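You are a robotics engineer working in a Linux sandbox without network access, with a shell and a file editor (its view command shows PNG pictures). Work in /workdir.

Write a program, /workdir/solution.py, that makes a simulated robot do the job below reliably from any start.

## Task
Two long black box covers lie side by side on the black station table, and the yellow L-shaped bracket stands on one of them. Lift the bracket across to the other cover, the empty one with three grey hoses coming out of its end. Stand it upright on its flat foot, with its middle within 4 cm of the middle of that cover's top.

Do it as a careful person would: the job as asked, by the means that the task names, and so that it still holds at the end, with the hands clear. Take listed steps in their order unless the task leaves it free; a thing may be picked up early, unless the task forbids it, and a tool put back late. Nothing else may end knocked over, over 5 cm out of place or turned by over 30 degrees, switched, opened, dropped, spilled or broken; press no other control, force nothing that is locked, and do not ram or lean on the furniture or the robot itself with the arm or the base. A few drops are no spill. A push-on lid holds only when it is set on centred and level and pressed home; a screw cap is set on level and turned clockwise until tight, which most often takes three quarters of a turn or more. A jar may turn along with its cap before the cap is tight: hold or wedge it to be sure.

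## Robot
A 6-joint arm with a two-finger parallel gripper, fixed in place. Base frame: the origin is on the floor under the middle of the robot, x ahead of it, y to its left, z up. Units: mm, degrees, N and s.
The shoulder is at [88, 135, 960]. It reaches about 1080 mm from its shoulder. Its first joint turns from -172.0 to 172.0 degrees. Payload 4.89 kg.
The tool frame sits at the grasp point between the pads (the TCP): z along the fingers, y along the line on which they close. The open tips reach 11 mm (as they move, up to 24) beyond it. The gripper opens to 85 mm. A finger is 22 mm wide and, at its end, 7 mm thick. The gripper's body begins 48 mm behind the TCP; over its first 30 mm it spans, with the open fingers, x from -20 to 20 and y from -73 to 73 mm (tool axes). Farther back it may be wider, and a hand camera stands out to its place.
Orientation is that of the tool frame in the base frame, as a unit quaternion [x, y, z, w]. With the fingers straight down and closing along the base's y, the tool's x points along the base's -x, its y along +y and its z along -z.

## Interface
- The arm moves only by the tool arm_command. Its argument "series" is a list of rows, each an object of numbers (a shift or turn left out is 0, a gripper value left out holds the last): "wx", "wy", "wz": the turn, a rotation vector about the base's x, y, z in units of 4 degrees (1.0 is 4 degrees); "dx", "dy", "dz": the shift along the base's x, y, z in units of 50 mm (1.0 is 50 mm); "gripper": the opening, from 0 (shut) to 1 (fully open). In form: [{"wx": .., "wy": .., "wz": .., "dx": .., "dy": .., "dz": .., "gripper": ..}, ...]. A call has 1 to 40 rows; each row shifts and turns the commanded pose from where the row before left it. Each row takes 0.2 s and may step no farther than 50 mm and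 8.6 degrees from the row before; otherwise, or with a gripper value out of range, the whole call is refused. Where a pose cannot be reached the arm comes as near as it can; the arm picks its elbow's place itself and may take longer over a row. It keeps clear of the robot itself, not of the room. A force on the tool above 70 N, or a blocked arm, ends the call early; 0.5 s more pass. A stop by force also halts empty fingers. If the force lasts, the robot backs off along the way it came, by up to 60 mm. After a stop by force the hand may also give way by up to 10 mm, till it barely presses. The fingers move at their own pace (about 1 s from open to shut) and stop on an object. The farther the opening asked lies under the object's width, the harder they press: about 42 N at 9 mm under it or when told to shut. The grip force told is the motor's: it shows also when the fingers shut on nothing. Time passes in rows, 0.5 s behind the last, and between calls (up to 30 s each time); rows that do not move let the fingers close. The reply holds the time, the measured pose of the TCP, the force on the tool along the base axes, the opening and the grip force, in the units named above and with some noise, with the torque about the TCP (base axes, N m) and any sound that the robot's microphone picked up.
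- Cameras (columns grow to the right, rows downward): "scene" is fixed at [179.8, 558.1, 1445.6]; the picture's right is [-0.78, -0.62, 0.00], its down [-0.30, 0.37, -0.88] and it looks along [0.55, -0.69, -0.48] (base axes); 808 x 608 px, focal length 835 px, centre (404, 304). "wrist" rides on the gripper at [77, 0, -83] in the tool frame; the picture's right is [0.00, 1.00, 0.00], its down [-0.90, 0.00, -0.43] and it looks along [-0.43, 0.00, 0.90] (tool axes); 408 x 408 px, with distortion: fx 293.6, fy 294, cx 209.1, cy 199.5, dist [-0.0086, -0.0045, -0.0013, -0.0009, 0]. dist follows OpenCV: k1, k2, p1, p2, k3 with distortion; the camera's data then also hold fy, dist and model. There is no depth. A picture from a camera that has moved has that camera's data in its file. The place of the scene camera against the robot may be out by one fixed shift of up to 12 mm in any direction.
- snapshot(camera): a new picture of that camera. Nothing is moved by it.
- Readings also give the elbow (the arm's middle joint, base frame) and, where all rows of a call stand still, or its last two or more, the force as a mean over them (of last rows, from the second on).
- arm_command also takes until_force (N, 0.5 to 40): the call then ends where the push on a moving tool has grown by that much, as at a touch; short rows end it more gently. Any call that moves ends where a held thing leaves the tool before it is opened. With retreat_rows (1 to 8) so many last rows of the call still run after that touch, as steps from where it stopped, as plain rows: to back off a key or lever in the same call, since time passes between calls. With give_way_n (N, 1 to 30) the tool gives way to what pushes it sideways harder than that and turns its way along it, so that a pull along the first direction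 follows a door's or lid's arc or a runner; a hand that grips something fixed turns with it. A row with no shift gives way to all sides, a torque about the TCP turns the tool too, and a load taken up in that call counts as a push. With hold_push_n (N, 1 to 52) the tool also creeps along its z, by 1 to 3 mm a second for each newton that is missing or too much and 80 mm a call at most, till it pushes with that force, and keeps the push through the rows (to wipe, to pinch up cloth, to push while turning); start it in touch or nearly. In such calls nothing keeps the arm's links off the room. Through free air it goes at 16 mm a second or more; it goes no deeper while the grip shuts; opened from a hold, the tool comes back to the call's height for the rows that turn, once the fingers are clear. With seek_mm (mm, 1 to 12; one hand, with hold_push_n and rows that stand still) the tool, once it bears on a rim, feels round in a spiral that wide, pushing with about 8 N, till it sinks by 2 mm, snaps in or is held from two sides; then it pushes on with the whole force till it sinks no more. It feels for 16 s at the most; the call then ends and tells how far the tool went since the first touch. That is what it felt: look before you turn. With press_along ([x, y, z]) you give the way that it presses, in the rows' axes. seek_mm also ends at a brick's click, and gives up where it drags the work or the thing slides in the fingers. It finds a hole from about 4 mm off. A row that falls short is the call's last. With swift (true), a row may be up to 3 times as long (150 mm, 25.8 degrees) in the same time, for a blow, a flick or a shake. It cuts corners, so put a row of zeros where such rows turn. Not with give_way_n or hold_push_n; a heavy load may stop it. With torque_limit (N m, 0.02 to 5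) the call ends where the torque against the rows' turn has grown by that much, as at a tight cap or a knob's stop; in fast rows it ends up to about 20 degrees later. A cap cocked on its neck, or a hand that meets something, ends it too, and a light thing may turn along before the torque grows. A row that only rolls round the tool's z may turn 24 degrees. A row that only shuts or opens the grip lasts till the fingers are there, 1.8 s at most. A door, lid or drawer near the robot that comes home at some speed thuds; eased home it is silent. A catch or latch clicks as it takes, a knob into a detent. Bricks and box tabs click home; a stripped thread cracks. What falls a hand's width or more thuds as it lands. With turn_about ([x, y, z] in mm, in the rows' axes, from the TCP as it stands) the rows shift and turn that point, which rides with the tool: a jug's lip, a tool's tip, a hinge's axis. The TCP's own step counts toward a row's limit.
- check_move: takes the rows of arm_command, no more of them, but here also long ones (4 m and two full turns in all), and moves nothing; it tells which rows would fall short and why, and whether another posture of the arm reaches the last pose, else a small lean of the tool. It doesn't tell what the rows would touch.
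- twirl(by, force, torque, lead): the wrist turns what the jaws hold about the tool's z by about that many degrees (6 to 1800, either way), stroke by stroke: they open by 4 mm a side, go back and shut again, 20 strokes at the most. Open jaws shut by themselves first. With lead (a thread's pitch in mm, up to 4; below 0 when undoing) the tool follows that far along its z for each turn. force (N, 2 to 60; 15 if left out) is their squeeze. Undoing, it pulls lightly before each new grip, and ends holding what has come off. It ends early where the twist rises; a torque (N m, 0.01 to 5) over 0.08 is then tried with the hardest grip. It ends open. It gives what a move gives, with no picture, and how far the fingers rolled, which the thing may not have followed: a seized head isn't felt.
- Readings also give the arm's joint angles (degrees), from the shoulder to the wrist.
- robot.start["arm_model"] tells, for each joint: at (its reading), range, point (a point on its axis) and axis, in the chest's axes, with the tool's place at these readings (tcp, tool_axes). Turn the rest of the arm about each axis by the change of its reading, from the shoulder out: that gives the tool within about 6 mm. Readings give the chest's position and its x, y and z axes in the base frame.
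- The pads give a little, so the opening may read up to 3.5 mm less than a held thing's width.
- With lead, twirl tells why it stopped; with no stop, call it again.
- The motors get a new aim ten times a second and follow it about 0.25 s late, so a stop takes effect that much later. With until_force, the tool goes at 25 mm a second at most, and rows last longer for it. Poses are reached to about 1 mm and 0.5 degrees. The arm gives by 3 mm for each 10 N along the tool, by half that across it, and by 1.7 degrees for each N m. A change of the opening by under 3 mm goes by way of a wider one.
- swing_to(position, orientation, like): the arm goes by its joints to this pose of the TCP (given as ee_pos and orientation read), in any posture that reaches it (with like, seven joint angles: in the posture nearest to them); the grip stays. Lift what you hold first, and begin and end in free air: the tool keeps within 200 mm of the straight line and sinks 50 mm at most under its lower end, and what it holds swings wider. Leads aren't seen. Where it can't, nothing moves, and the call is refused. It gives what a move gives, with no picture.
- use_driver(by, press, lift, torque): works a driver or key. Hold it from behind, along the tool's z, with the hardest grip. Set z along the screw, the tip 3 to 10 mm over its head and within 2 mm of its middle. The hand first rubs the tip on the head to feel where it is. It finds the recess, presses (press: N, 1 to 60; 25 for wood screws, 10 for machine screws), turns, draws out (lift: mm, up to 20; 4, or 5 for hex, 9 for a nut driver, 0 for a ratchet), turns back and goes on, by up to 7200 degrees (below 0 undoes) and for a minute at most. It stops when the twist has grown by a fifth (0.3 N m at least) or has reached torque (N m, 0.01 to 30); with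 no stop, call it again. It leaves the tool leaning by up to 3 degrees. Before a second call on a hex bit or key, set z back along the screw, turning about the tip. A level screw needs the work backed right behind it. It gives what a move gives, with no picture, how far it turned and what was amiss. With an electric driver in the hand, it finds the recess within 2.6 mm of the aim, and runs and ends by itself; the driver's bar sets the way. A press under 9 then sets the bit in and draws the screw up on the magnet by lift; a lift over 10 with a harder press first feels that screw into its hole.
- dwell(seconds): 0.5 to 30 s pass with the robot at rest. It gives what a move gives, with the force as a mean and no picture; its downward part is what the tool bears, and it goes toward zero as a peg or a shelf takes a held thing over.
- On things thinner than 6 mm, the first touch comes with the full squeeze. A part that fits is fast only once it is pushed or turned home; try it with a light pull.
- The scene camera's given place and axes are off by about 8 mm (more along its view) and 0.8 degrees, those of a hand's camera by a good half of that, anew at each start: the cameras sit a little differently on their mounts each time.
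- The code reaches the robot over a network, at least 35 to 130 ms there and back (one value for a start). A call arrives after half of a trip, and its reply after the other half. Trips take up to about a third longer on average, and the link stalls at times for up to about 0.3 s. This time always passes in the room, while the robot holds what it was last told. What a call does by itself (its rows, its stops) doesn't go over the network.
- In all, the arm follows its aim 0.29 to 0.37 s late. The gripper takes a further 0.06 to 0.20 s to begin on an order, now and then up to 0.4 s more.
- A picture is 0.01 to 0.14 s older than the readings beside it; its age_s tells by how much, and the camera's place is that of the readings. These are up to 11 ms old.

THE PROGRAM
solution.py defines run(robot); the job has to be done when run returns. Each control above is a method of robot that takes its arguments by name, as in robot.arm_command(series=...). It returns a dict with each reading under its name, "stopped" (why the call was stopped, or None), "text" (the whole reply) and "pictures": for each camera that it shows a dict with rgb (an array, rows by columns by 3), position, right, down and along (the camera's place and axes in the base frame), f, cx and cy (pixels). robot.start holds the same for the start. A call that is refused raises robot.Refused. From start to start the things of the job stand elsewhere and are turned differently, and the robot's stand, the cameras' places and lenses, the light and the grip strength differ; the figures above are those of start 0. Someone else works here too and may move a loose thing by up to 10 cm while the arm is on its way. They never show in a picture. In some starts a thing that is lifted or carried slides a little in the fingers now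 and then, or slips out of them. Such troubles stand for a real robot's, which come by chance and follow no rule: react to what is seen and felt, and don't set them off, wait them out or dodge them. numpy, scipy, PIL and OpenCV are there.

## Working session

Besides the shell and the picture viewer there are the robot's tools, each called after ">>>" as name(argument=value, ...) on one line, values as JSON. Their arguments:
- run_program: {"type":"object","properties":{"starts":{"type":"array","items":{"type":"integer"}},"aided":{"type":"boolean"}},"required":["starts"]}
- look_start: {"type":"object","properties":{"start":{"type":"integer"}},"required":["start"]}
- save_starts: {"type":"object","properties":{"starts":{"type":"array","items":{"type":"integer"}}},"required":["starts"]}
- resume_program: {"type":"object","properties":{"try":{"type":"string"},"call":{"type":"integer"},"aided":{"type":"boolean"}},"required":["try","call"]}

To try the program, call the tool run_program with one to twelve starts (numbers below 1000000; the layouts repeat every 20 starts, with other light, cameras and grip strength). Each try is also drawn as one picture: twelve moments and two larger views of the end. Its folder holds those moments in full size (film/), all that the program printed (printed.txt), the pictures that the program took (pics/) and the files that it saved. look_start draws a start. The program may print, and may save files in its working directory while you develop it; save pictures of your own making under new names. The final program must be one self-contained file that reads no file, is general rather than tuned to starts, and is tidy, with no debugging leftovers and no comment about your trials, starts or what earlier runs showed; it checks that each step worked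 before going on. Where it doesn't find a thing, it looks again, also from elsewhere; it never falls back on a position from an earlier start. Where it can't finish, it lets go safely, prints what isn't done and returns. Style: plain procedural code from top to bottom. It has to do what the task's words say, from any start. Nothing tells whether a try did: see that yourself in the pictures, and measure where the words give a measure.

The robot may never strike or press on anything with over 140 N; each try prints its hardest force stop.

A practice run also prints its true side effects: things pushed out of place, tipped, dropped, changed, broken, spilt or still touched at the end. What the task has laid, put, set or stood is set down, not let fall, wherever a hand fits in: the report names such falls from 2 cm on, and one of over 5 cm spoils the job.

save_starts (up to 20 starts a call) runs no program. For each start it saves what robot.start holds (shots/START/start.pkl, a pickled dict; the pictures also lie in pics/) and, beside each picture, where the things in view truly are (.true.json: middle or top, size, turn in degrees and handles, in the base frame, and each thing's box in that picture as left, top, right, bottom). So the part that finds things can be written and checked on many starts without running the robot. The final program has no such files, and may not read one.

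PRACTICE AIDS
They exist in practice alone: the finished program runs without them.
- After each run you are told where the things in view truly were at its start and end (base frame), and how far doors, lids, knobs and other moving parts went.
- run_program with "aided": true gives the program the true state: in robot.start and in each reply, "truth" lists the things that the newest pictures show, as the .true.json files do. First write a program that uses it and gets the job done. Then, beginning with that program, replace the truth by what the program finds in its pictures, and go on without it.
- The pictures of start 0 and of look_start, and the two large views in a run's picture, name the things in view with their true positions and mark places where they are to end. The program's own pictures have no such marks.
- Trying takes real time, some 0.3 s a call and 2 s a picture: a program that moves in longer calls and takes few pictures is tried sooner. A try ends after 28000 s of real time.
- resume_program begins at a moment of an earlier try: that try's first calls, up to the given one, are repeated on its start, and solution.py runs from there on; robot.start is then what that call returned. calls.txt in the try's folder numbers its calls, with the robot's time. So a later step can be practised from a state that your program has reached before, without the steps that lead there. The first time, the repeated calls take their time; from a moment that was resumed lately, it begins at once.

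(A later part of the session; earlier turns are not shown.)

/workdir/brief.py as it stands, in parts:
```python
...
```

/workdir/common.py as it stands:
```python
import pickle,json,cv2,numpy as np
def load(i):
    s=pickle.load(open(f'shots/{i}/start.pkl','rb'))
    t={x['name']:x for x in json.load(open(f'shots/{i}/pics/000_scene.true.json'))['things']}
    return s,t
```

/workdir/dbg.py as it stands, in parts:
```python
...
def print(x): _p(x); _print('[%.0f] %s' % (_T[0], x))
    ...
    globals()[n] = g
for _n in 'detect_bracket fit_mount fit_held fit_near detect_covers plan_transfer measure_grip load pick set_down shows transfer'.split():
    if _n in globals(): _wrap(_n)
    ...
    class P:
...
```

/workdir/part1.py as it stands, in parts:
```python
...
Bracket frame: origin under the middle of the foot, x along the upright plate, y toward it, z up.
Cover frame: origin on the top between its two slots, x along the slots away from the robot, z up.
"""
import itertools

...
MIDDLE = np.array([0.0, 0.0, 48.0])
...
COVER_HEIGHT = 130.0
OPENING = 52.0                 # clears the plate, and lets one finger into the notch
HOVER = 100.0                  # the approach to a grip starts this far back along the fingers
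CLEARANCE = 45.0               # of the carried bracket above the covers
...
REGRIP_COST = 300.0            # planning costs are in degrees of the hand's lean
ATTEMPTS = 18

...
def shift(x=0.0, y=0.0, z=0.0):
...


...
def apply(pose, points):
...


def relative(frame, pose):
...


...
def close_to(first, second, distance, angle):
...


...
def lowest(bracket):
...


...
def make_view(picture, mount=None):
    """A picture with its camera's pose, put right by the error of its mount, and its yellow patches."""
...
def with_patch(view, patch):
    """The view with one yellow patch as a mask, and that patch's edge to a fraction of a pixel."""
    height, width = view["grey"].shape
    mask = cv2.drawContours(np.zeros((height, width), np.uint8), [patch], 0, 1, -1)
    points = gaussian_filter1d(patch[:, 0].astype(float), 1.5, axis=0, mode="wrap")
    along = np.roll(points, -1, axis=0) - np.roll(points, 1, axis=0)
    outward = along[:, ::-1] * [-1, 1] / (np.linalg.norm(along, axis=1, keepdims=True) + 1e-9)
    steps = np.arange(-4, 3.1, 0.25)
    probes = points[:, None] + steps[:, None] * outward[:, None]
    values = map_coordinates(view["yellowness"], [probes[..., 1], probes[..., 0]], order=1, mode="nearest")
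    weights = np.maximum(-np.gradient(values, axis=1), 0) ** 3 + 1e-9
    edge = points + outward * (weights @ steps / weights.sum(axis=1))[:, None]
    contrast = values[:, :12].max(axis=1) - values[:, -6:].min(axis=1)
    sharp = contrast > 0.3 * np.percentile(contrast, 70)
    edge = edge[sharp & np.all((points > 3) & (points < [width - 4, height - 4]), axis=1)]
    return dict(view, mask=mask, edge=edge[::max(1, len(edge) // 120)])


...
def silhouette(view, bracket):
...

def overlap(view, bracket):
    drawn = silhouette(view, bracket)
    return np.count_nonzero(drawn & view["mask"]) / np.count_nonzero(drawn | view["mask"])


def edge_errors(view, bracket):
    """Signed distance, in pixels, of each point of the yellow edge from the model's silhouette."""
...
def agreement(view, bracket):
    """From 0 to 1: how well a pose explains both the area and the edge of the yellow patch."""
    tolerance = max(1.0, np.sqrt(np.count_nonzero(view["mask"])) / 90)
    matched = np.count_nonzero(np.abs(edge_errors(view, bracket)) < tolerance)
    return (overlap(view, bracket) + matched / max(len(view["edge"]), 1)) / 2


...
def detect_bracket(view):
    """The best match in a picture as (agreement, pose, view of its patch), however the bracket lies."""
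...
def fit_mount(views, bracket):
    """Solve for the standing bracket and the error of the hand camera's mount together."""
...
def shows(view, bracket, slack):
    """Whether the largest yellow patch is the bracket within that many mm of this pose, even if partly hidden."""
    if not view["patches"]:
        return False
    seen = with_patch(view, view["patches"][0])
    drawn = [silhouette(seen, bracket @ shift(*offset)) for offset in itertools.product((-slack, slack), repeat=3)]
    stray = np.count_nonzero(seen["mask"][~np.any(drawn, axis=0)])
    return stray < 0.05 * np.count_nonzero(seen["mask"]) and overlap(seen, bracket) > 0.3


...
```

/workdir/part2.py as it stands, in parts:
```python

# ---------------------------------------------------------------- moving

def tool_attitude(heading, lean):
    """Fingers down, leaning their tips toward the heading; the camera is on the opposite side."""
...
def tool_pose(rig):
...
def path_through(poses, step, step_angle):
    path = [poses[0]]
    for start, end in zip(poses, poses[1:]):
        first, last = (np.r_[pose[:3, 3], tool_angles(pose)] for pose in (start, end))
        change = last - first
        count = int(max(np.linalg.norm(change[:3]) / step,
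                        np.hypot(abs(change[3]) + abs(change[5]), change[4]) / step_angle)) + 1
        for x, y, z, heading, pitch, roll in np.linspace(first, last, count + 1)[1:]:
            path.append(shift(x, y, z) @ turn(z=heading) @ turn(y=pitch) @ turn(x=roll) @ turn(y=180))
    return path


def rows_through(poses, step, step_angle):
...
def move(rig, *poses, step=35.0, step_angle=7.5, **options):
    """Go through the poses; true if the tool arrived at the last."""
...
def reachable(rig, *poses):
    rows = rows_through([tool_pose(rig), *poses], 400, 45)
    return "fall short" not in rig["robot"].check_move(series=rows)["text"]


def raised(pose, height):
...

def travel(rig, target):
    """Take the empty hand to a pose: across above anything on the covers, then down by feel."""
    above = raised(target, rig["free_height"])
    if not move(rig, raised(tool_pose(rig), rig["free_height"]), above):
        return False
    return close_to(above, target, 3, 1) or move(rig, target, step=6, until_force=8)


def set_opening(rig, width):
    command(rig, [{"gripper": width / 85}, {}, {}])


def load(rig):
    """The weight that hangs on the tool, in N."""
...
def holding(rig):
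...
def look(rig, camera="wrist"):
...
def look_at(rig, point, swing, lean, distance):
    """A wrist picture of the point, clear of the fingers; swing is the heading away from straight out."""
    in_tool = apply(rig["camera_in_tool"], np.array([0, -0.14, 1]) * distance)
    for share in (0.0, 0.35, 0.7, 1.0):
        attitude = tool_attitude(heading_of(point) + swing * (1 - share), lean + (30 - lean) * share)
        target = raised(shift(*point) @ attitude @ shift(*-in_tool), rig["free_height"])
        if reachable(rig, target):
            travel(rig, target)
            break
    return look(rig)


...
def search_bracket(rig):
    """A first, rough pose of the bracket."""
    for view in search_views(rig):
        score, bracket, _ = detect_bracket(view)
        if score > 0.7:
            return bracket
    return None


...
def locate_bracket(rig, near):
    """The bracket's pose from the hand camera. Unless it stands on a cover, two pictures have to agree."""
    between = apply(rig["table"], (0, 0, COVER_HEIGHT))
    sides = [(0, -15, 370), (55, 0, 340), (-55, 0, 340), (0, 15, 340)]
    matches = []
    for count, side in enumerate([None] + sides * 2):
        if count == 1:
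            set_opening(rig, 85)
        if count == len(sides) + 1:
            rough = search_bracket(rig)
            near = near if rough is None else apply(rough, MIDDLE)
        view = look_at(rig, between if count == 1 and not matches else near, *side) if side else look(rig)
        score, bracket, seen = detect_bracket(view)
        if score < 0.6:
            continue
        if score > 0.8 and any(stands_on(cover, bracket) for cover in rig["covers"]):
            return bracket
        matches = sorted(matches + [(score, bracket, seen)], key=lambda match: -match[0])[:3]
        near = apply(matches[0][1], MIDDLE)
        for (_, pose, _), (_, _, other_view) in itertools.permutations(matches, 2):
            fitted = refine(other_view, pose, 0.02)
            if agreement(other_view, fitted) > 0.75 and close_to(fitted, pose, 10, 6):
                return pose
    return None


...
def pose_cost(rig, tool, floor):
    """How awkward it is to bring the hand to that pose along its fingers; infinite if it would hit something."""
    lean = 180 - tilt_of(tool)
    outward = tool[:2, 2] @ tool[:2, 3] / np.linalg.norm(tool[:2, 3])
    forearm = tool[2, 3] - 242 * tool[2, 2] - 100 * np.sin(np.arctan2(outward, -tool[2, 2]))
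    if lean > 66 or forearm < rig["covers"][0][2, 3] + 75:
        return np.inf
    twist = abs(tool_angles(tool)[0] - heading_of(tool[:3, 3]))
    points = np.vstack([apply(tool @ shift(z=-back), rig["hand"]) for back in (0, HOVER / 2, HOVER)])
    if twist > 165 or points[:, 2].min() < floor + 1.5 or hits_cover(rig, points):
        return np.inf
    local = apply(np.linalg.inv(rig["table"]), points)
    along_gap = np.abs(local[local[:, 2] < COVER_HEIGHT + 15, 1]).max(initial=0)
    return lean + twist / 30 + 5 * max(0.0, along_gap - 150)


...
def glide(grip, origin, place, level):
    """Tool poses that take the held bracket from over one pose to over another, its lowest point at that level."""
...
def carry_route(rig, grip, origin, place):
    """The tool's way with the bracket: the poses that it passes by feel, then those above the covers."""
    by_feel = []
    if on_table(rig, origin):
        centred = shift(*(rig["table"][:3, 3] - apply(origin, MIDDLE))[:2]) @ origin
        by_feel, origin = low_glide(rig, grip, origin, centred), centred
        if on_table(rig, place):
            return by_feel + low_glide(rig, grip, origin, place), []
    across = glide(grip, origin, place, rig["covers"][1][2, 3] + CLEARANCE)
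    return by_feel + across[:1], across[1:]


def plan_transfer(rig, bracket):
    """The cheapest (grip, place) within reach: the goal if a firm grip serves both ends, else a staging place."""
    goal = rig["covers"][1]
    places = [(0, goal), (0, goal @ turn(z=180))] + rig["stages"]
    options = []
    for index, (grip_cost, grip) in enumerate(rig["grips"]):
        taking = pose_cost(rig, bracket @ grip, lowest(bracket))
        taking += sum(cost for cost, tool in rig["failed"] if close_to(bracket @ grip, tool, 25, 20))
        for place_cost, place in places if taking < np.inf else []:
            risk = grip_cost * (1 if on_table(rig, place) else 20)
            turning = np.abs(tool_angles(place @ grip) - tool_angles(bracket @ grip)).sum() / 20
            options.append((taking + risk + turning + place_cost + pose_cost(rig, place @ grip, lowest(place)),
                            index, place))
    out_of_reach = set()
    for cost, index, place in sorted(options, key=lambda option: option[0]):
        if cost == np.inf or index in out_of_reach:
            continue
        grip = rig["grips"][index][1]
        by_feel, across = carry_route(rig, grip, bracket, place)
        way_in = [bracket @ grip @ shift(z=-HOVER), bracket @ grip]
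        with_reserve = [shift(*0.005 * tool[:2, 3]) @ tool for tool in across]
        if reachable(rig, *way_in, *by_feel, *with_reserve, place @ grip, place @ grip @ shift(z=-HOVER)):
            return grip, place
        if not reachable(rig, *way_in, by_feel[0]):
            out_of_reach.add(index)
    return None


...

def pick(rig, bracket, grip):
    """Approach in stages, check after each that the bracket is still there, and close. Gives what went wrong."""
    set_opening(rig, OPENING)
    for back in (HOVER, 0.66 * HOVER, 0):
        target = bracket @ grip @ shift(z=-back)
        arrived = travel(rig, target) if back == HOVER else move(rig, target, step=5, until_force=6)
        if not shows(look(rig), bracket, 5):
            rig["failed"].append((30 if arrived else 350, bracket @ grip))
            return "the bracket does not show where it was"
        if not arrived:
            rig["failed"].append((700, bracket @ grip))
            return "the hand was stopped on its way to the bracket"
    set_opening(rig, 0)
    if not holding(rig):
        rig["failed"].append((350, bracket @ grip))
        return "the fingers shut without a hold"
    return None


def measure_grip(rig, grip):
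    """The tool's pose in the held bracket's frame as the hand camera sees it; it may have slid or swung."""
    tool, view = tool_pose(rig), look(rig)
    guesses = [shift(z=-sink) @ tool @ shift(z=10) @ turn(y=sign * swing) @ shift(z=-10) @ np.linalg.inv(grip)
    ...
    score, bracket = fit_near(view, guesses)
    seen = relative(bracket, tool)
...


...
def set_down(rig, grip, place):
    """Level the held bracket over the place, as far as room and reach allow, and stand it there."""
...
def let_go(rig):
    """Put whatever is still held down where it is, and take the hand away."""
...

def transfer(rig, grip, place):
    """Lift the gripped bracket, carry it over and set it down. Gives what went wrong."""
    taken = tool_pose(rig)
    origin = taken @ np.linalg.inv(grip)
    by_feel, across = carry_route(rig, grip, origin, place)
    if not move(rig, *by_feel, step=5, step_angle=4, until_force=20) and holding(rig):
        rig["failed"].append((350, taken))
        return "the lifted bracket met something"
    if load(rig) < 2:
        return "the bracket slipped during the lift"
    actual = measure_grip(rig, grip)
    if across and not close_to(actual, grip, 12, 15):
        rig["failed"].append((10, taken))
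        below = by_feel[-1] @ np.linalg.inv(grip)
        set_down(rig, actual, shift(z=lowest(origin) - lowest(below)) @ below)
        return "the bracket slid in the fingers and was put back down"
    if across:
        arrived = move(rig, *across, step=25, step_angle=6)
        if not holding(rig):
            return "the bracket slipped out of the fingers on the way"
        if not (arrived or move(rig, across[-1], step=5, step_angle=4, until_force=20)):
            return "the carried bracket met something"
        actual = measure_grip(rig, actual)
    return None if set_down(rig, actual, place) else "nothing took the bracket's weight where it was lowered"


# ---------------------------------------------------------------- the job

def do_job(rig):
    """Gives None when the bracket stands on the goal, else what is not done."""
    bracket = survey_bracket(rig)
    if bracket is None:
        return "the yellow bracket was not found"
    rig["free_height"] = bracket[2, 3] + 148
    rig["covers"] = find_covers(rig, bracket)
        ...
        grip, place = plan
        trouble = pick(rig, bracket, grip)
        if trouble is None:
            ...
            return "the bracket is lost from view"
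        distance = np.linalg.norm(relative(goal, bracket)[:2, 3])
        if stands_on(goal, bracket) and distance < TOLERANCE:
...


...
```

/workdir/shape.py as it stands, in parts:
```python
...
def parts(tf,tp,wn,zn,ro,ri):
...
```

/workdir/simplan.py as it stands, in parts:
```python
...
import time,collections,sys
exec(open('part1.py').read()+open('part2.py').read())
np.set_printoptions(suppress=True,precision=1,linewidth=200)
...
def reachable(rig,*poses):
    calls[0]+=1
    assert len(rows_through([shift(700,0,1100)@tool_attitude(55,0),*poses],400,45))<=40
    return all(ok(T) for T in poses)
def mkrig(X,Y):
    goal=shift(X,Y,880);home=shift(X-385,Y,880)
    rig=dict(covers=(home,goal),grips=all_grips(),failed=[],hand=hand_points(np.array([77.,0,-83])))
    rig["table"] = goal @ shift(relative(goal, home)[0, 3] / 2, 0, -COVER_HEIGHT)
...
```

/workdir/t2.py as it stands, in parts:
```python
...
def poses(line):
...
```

View /workdir/z.png

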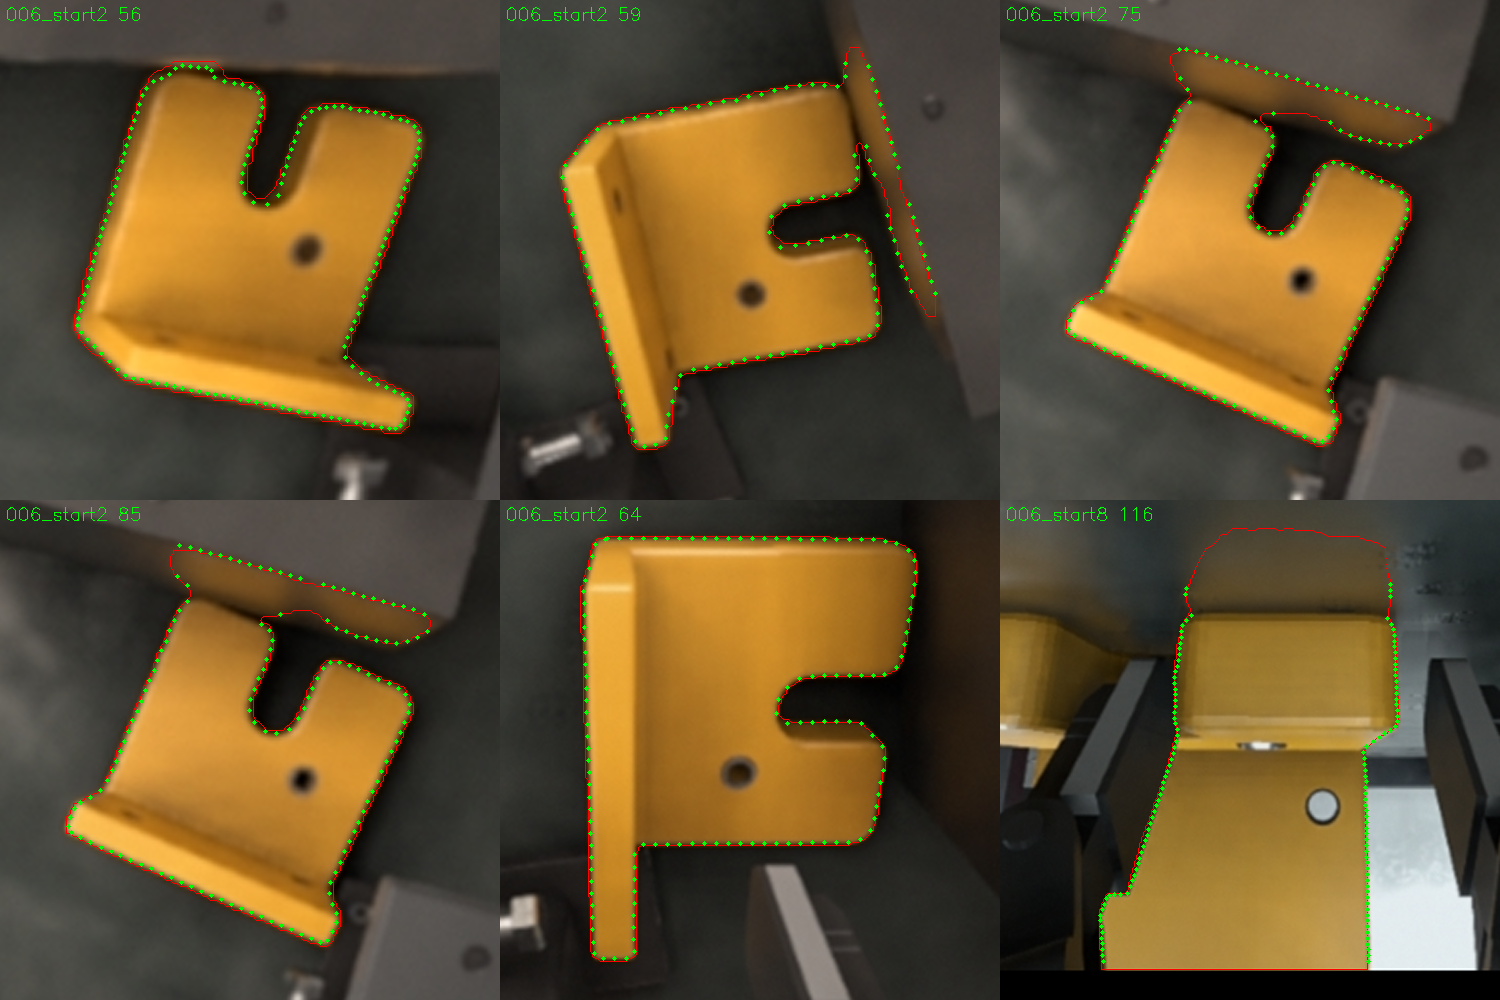

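```bash
cd /workdir && python - <<'E'
def rep(s,a,b):
    assert s.count(a)==1,(s.count(a),a); return s.replace(a,b)
def between(s,a,b,new):
    i=s.index(a); j=s.index(b,i); return s[:i]+new+s[j:]
s=open('part1.py').read()
s=rep(s,'''    """The view with one yellow patch as a mask, and that patch's edge to a fraction of a pixel."""
''','''    """The view with one yellow patch as a mask, and that patch's edge to a fraction of a pixel.

    Both come with weights: dim yellow counts for little, as it may be the bracket's reflection.
    """
''')
s=between(s,"    sharp = contrast >","\n\n# ------",'''    sharpness = np.clip(contrast / max(np.percentile(contrast, 70), 1), 0, 1)
    kept = np.flatnonzero((sharpness > 0.3) & np.all((points > 3) & (points < [width - 4, height - 4]), axis=1))
    kept = kept[::max(1, len(kept) // 120)]
    strength = np.clip(view["yellowness"] / max(np.median(view["yellowness"][mask > 0]), 1), 0, 1)
    return dict(view, mask=mask, mask_weights=mask * strength ** 3, edge=edge[kept], edge_weights=sharpness[kept] ** 2)
''')
s=rep(s,'''    drawn = silhouette(view, bracket)
    return np.count_nonzero(drawn & view["mask"]) / np.count_nonzero(drawn | view["mask"])
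''','''    drawn = silhouette(view, bracket) > 0
    return np.count_nonzero(view["mask"][drawn]) / (np.count_nonzero(drawn) + view["mask_weights"][~drawn].sum())
''')
s=rep(s,'''    matched = np.count_nonzero(np.abs(edge_errors(view, bracket)) < tolerance)
    return (overlap(view, bracket) + matched / max(len(view["edge"]), 1)) / 2
''','''    matched = view["edge_weights"] @ (np.abs(edge_errors(view, bracket)) < tolerance)
    return (overlap(view, bracket) + matched / max(view["edge_weights"].sum(), 1)) / 2
''')
s=rep(s,'''    stray = np.count_nonzero(seen["mask"][~np.any(drawn, axis=0)])
    return stray < 0.05 * np.count_nonzero(seen["mask"]) and overlap(seen, bracket) > 0.3
''','''    stray = seen["mask_weights"][~np.any(drawn, axis=0)].sum()
    return stray < 0.05 * seen["mask_weights"].sum() and overlap(seen, bracket) > 0.2
''')
s=rep(s,'''OPENING = 52.0 ''','''# Boxes, in the table frame, that the hand avoids if it can: chuck, its stand, bolts, hoses, loose parts.
FIXTURES = [((30, 155, 0), (150, 205, 115)), ((-55, 205, 0), (150, 500, 150)), ((106, -12, 48), (125, 58, 72)),
            ((95, -200, 0), (125, -135, 110)), ((-400, -600, 0), (400, -190, 50))]
OPENING = 52.0 ''')
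s=rep(s,'ATTEMPTS = 18','ATTEMPTS = 40')
s=rep(s,'''away from the robot, z up.
''','''away from the robot, z up.
Table frame: the same axes, with the origin on the table midway between the covers.
''')
open('part1.py','w').write(s)

s=open('part2.py').read()
s=between(s,'def travel(','def set_opening','''def drawn_in(pose):
    """The pose brought so near to the robot that the hand can turn freely there."""
    return shift(*pose[:2, 3] * min(0.0, 660 / np.linalg.norm(pose[:2, 3]) - 1)) @ pose


def way_to(rig, target):
    """Poses that take the empty hand up, above anything on the covers, and across to over the target."""
    up, above = (raised(pose, rig["free_height"]) for pose in (tool_pose(rig), target))
    return [up, drawn_in(up), drawn_in(above), above]


def travel(rig, target):
    """Take the empty hand to a pose; the last part, downward, by feel."""
    way = way_to(rig, target)
    return move(rig, *way) and (close_to(way[-1], target, 3, 1) or move(rig, target, step=6, until_force=8))


''')
s=rep(s,'''        count = int(max(np.linalg.norm(change[:3]) / step,
                        np.hypot(abs(change[3]) + abs(change[5]), change[4]) / step_angle)) + 1
''','''        count = int(np.ceil(max(np.linalg.norm(change[:3]) / step,
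                                np.hypot(abs(change[3]) + abs(change[5]), change[4]) / step_angle)))
''')
s=rep(s,'''    rows = rows_through([tool_pose(rig), *poses], 400, 45)
    return "fall short" not in rig["robot"].check_move(series=rows)["text"]
''','''    rows = rows_through([tool_pose(rig), *poses], 500, 60) + [{}]
    try:
        return "fall short" not in rig["robot"].check_move(series=rows)["text"]
    except rig["robot"].Refused:
        return False
''')
s=rep(s,"        if reachable(rig, target):\n","        if reachable(rig, *way_to(rig, target)):\n")
s=rep(s,'''    along_gap = np.abs(local[local[:, 2] < COVER_HEIGHT + 15, 1]).max(initial=0)
    return lean + twist / 30 + 5 * max(0.0, along_gap - 150)
''','''    intrusion = max(np.minimum(local - low, high - local).min(axis=1).max() for low, high in FIXTURES)
    return lean + twist / 30 + 100 * max(0.0, intrusion)
''')
s=rep(s,'''    across = glide(grip, origin, place, rig["covers"][1][2, 3] + CLEARANCE)
    return by_feel + across[:1], across[1:]
''','''    return by_feel, glide(grip, origin, place, rig["covers"][1][2, 3] + CLEARANCE)
''')
s=rep(s,'''        taking += sum(cost for cost, tool in rig["failed"] if close_to(bracket @ grip, tool, 25, 20))
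''','''        taking += 2 * REGRIP_COST * sum(close_to(bracket @ grip, tool, 25, 20) for tool in rig["failed"])
''')
s=between(s,"        way_in = [","    return None\n",'''        before, after = (pose @ grip @ shift(z=-HOVER - 10) for pose in (bracket, place))
        way_in = way_to(rig, before) + [before, bracket @ grip]
        with_reserve = [shift(*0.005 * tool[:2, 3]) @ tool for tool in by_feel + across]
        if reachable(rig, *way_in, *with_reserve, place @ grip, after, raised(after, rig["free_height"])):
            return grip, place
        if not reachable(rig, *way_in):
            out_of_reach.add(index)
''')
s=between(s,'def pick(','def measure_grip','''def pick(rig, bracket, grip):
    """Approach in stages, check after each that the bracket is still there, and close. Gives what went wrong."""
    set_opening(rig, OPENING)
    for back in (HOVER, 0.66 * HOVER, 0):
        target = bracket @ grip @ shift(z=-back)
        arrived = travel(rig, target) if back == HOVER else move(rig, target, step=5, until_force=6)
        if not shows(look(rig), bracket, 5):
            return "the bracket does not show where it was"
        if not arrived:
            return "the hand was stopped on its way to the bracket"
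    set_opening(rig, 0)
    return None if holding(rig) else "the fingers shut without a hold"


''')
s=between(s,'def transfer(','# ---------------------------------------------------------------- the job','''def transfer(rig, grip, place):
    """Lift the gripped bracket, carry it over and set it down. Gives what went wrong."""
    taken = tool_pose(rig)
    origin = taken @ np.linalg.inv(grip)
    by_feel, across = carry_route(rig, grip, origin, place)
    lifted = not by_feel or move(rig, *by_feel, step=5, step_angle=4, until_force=20)
    lifted = lifted and (not across or move(rig, across[0], step=20))
    if not lifted and holding(rig):
        rig["failed"].append(taken)
        return "the lift was stopped"
    if load(rig) < 2:
        return "the fingers do not bear the bracket after the lift"
    actual = measure_grip(rig, grip)
    if across:
        if not close_to(actual, grip, 25, 20):
            if not close_to(actual, grip, np.inf, 20):
                rig["failed"].append(taken)
            below = across[0] @ np.linalg.inv(grip)
            set_down(rig, actual, shift(z=lowest(origin) - lowest(below)) @ below)
            return "the bracket moved in the fingers and was put back down"
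        sunk = max(lowest(tool @ np.linalg.inv(grip)) - lowest(tool @ np.linalg.inv(actual)) for tool in across)
        higher = [shift(z=sunk) @ tool for tool in across]
        if sunk > 8 and reachable(rig, *higher):
            across = higher
        arrived = move(rig, *across, step=25, step_angle=6)
        if not holding(rig):
            return "the bracket slipped out of the fingers on the way"
        if not (arrived or move(rig, across[-1], step=5, step_angle=4, until_force=20)):
            return "the carry was stopped"
        actual = measure_grip(rig, actual)
    return None if set_down(rig, actual, place) else "nothing took the bracket's weight where it was lowered"


''')
s=between(s,"        trouble = pick(rig","        distance = np.linalg.norm(relative(goal",'''        missed = pick(rig, bracket, grip)
        trouble = missed or transfer(rig, grip, place)
        if trouble:
            print(f"Looking again: {trouble}.")
        expected = bracket if missed else tool_pose(rig) @ np.linalg.inv(grip)
        if close_to(tool_pose(rig), expected @ grip, HOVER - 10, 15):
            let_go(rig)
        bracket = locate_bracket(rig, apply(expected, MIDDLE))
        if bracket is None:
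            return "the bracket is lost from view"
        if missed and close_to(bracket, expected, 7, 7):
            rig["failed"].append(bracket @ grip)
''')
s=rep(s,'''    sides = [(0, -15, 370), (55, 0, 340)''','''    sides = [(0, -10, 370), (55, 0, 340)''')
open('part2.py','w').write(s)
s=open('simplan.py').read()
s=s.replace("400,45))<=40","500,60))<40").replace("failed=[],","failed=[],free_height=1028,now=dict(orientation=[0,1,0,0],ee_pos=[800,0,1060]),")
open('simplan.py','w').write(s)
E
python - <<'E'
import sys,pickle,time
sys.path.insert(0,'/workdir')
from part1 import *
import re
np.set_printoptions(suppress=True,precision=1)
exec(open('/workdir/t2.py').read().split('def stray')[0])
for run,ii in (('006_start2',(56,59,71,75,81,85)),):
    L=pickle.load(open(f'/workdir/runs/{run}/log.pkl','rb')); M=poses([l for l in open(f'/workdir/runs/{run}/dbg.txt') if 'fit_mount' in l][0])[1]
    for i in ii:
        t=time.time();a,B,v=detect_bracket(make_view(L[i][2]['pictures']['wrist'],M)); print(i,a,B[:3,3],Rotation.from_matrix(B[:3,:3]).as_euler('ZYX',degrees=True),lowest(B),time.time()-t)
E
cd /workdir; (python simplan.py 150 | awk '/STUCK|LOOP|\[/{print} !/STUCK|LOOP|\[/{n+=$1} END{print n}') & python t1.py | grep scene | cut -c1-80; wait
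```

```text
56 0.9808688796702887 [781.36 184.9  791.71] [ 80.49  -0.07 -89.78] 750.6517701783755 1.3029506206512451
59 0.7684304179149521 [774.62 183.5  786.11] [ 81.24  -2.59 -79.  ] 743.6447805365484 1.1025185585021973
71 0.9424890380326268 [781.86 184.54 797.49] [ 80.44   2.73 -91.99] 751.0145876826222 1.2283234596252441
75 0.7761191431182208 [771.24 185.57 783.06] [ 80.93  -0.84 -72.64] 743.1956206736362 1.178302526473999
81 0.9497545908289824 [781.   184.04 791.52] [ 80.78   0.04 -89.75] 750.4871402807875 1.1335325241088867
85 0.7886840414363853 [771.22 185.01 782.48] [ 80.71  -0.92 -72.82] 742.5076465367257 1.0743939876556396
(0, 'scene', np.float64(1.0), (array([11.9, -0.7,  9.2]), 2, 0), '0.4 0.9', [(34
(1, 'scene', np.float64(0.99), (array([-15.8,  10.7,   0.2]), 1, 0), '0.4 0.9', 
(2, 'scene', np.float64(1.0), (array([-10.4,  -3. ,  -8.1]), 0, 0), '0.4 0.9', [
(3, 'scene', np.float64(1.0), (array([ 0.2, 15.2,  3.3]), -1, 0), '0.4 1.0', [(2
(4, 'scene', np.float64(1.0), (array([-9.2,  1.5,  8.8]), 1, 0), '0.4 1.0', [(-5
(5, 'scene', np.float64(0.99), (array([-17.9,  -0.5,  -6.7]), 0, 1), '0.4 0.9', 
(6, 'scene', np.float64(0.98), (array([-13.9,   1.8, -11.5]), 0, 0), '0.4 0.8', 
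(7, 'scene', np.float64(0.95), (array([-24.1,  -6.1, -10.7]), 1, 0), '0.4 0.9', 
(8, 'scene', np.float64(0.99), (array([ 10.9,   9. , -18.7]), 1, 0), '0.4 1.0', 
(9, 'scene', np.float64(1.0), (array([12.8,  9.9,  6. ]), 0, 0), '0.4 1.0', [(21
(10, 'scene', np.float64(1.0), (array([ 7.3,  7.2, 12.3]), -1, 0), '0.4 1.1', [(
(11, 'scene', np.float64(1.0), (array([ -4.4,   9.2, -13.9]), 0, 0), '0.4 0.9', 
(12, 'scene', np.float64(1.0), (array([-16.7, -11.9,  -3.1]), 1, 0), '0.4 0.9', 
(13, 'scene', np.float64(0.94), (array([-4.1, -0.4, -2.3]), -1, 0), '0.4 0.9', [
(14, 'scene', np.float64(0.99), (array([-15.3,  12.5,  -4.1]), 0, 0), '0.4 0.8',
(15, 'scene', np.float64(1.0), (array([-1.4, 10.1,  6.5]), 0, 0), '0.4 0.8', [(2
(16, 'scene', np.float64(0.99), (array([ 0.1, -2.1,  0.6]), -2, 0), '0.3 0.9', [
(17, 'scene', np.float64(0.94), (array([ -4.3,   5.3, -14.6]), 0, 0), '0.4 0.8',
(18, 'scene', np.float64(1.0), (array([-12. , -14.8,  10.1]), 0, 0), '0.4 0.9', 
(19, 'scene', np.float64(0.97), (array([-8.9, -3.1, -6.6]), 1, 0), '0.4 1.0', [(
stages 0.7383604049682617 [[ 603.1  300.   603.   300. ]
 [ 999.   695.9  998.9  695.9]
 [ 999.   695.9  998.9  695.9]
 [1777.8 1434.8 1777.9 1434.8]
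 [2234.9 3137.7 2234.8    inf]
 [1225.1 1227.9 1225.  1227.9]]
Traceback (most recent call last):
  File "/workdir/simplan.py", line 48, in <module>
    A=turn(z=yaw)@RESTS[k]@shift(*-MIDDLE); C[['home ','goal '][c]+seq(rig,rig['covers'][c]@shift(0,50,-lowest(A))@A)]+=1
                                                                   ~~~^^^^^^^^^^^^^^^^^^^^^^^^^^^^^^^^^^^^^^^^^^^^^^^
  File "/workdir/simplan.py", line 30, in seq
    h=max(lowest(t@np.linalg.inv(p[0])) for t in bf)-750
      ~~~^^^^^^^^^^^^^^^^^^^^^^^^^^^^^^^^^^^^^^^^^^^
ValueError: max() iterable argument is empty
```

```bash
cd /workdir && cat > ed.py <<'E'
def rep(s,a,b):
    assert s.count(a)==1,(s.count(a),a); return s.replace(a,b)
def between(s,a,b,new):
    i=s.index(a); j=s.index(b,i); return s[:i]+new+s[j:]
E
python - <<'E'
from ed import *
s=open('part1.py').read()
s=between(s,"    kept = np.flatnonzero","    strength =",'''    inside = np.all((points > 3) & (points < [width - 4, height - 4]), axis=1)
    running = np.cumsum(inside * (sharpness > 0.3) * sharpness ** 2)
    kept = np.unique(np.searchsorted(running, np.linspace(0, running[-1], 150)[1:]))
''')
s=rep(s,', edge_weights=sharpness[kept] ** 2','')
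s=rep(s,"Both come with weights: dim yellow counts for little, as it may be the bracket's reflection.","Dim yellow may be the bracket's reflection, so it gets little weight and few edge points.")
s=rep(s,'''    matched = view["edge_weights"] @ (np.abs(edge_errors(view, bracket)) < tolerance)
    return (overlap(view, bracket) + matched / max(view["edge_weights"].sum(), 1)) / 2
''','''    return (overlap(view, bracket) + np.mean(np.abs(edge_errors(view, bracket)) < tolerance)) / 2
''')
open('part1.py','w').write(s)
s=open('dbg.py').read()
s=s.replace("shows transfer","shows transfer locate_bracket")
open('dbg.py','w').write(s)
s=open('brief.py').read()
s=s.replace("if 'detect_bracket' in l or 'fit_mount' in l: last=re.search(r'\\((.*?\\]\\[.*?\\])',l); continue","if 'detect_bracket' in l: continue\n        if 'locate_bracket' in l or 'fit_mount' in l: last=re.search(r'(P.*?\\]\\[.*?\\])',l); continue")
open('brief.py','w').write(s)
s=open('simplan.py').read()
s=s.replace("h=max(lowest(t@np.linalg.inv(p[0])) for t in bf)-750","h=max([lowest(t@np.linalg.inv(p[0])) for t in bf],default=1000)-750")
open('simplan.py','w').write(s)
E
cat > t4.py <<'E'
import sys,pickle,time,re,glob,warnings;warnings.simplefilter('ignore')
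from part1 import *
exec(open('/workdir/t2.py').read().split('def stray')[0])
np.set_printoptions(suppress=True,precision=1)
for run,ii in (('006_start2',(56,59,71,75,81,85)),):
    L=pickle.load(open(f'/workdir/runs/{run}/log.pkl','rb')); M=poses([l for l in open(f'/workdir/runs/{run}/dbg.txt') if 'fit_mount' in l][0])[1]
    for i in ii:
        t=time.time();a,B,v=detect_bracket(make_view(L[i][2]['pictures']['wrist'],M)); print(i,a,B[:3,3],Rotation.from_matrix(B[:3,:3]).as_euler('ZYX',degrees=True),lowest(B),time.time()-t)
from common import load
E=[]
for run in sorted(glob.glob('runs/00[56]*')):
    L=pickle.load(open(run+'/log.pkl','rb')); n=int(run.split('start')[1]); b=load(n%20)[1]['yellow bracket']
    vs=[]
    for r in [r for n_,k,r in L if n_=='snapshot' and k['camera']=='wrist'][:3]:
        a,B,v=detect_bracket(make_view(r['pictures']['wrist'])); vs.append(v)
    a,B,M=fit_mount(vs,B); old=poses([l for l in open(run+'/dbg.txt') if 'fit_mount' in l][0])[0]
    E.append(np.r_[apply(B,MIDDLE)-b['centre'],apply(old,MIDDLE)-b['centre'],a*100])
E=np.array(E);print(E.mean(0),E.std(0),E.min(0),E.max(0))
E
(python simplan.py 150 | awk '/STUCK|LOOP|\[/{print} !/STUCK|LOOP|\[/{n+=$1} END{print n}' > sp.txt) & python t4.py; wait; cat sp.txt
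```

```text
56 0.9848331171589579 [781.3 184.9 791.6] [ 80.5  -0.1 -89.7] 750.5365217459539 1.0562019348144531
59 0.9543047464858232 [780.9 183.8 791.7] [ 80.4   0.2 -89.7] 750.5576411352902 1.1414704322814941
71 0.9991054971337001 [780.7 184.  791.6] [ 80.7   0.1 -89.8] 750.5157816241082 1.1503252983093262
75 0.9542926615248766 [781. 184. 792.] [ 80.6  -0.2 -89.5] 750.9030962437714 1.050792932510376
81 0.9471157558788053 [781.  184.1 791.6] [ 80.8  -0.  -89.7] 750.545803770514 0.987138032913208
85 0.9572886708998888 [780.9 183.6 792.3] [ 80.6  -0.1 -89.7] 751.2493589137948 1.0315046310424805
[-0.4 -0.2  0.2 -0.4 -0.3  0.3 95.8] [1.2 1.1 1.4 1.1 1.1 1.6 2.7] [-2.1 -2.5 -3.7 -2.  -2.2 -3.  90.3] [ 1.5  1.3  3.4  1.5  1.4  3.6 99.4]
stages 0.6678845882415771 [[ 603.1  300.   603.   300. ]
 [ 999.   695.9  998.9  695.9]
 [ 999.   695.9  998.9  695.9]
 [1777.8 1434.8 1777.9 1434.8]
 [2234.9 3137.7 2234.8    inf]
 [1225.1 1227.9 1225.  1227.9]]
1 T STUCK
1 goal B STUCK
8 goal T STUCK
[('T', 264, 11, 96)]
stages 0.6495316028594971 [[ 602.9  300.   603.1  300. ]
 [ 998.9  696.1  999.2  696. ]
 [ 998.9  695.8  998.9  696.1]
 [1778.  1434.9 1598.8 1434.9]
 [2235.  3137.8 2235.2    inf]
 [1224.9 1227.9 1225.1 1227.9]]
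1 B STUCK
2 T STUCK
8 goal T STUCK
[('B', 272, 0, 142), ('T', 263, 43, 62), ('T', 274, 7, 102)]
439
```

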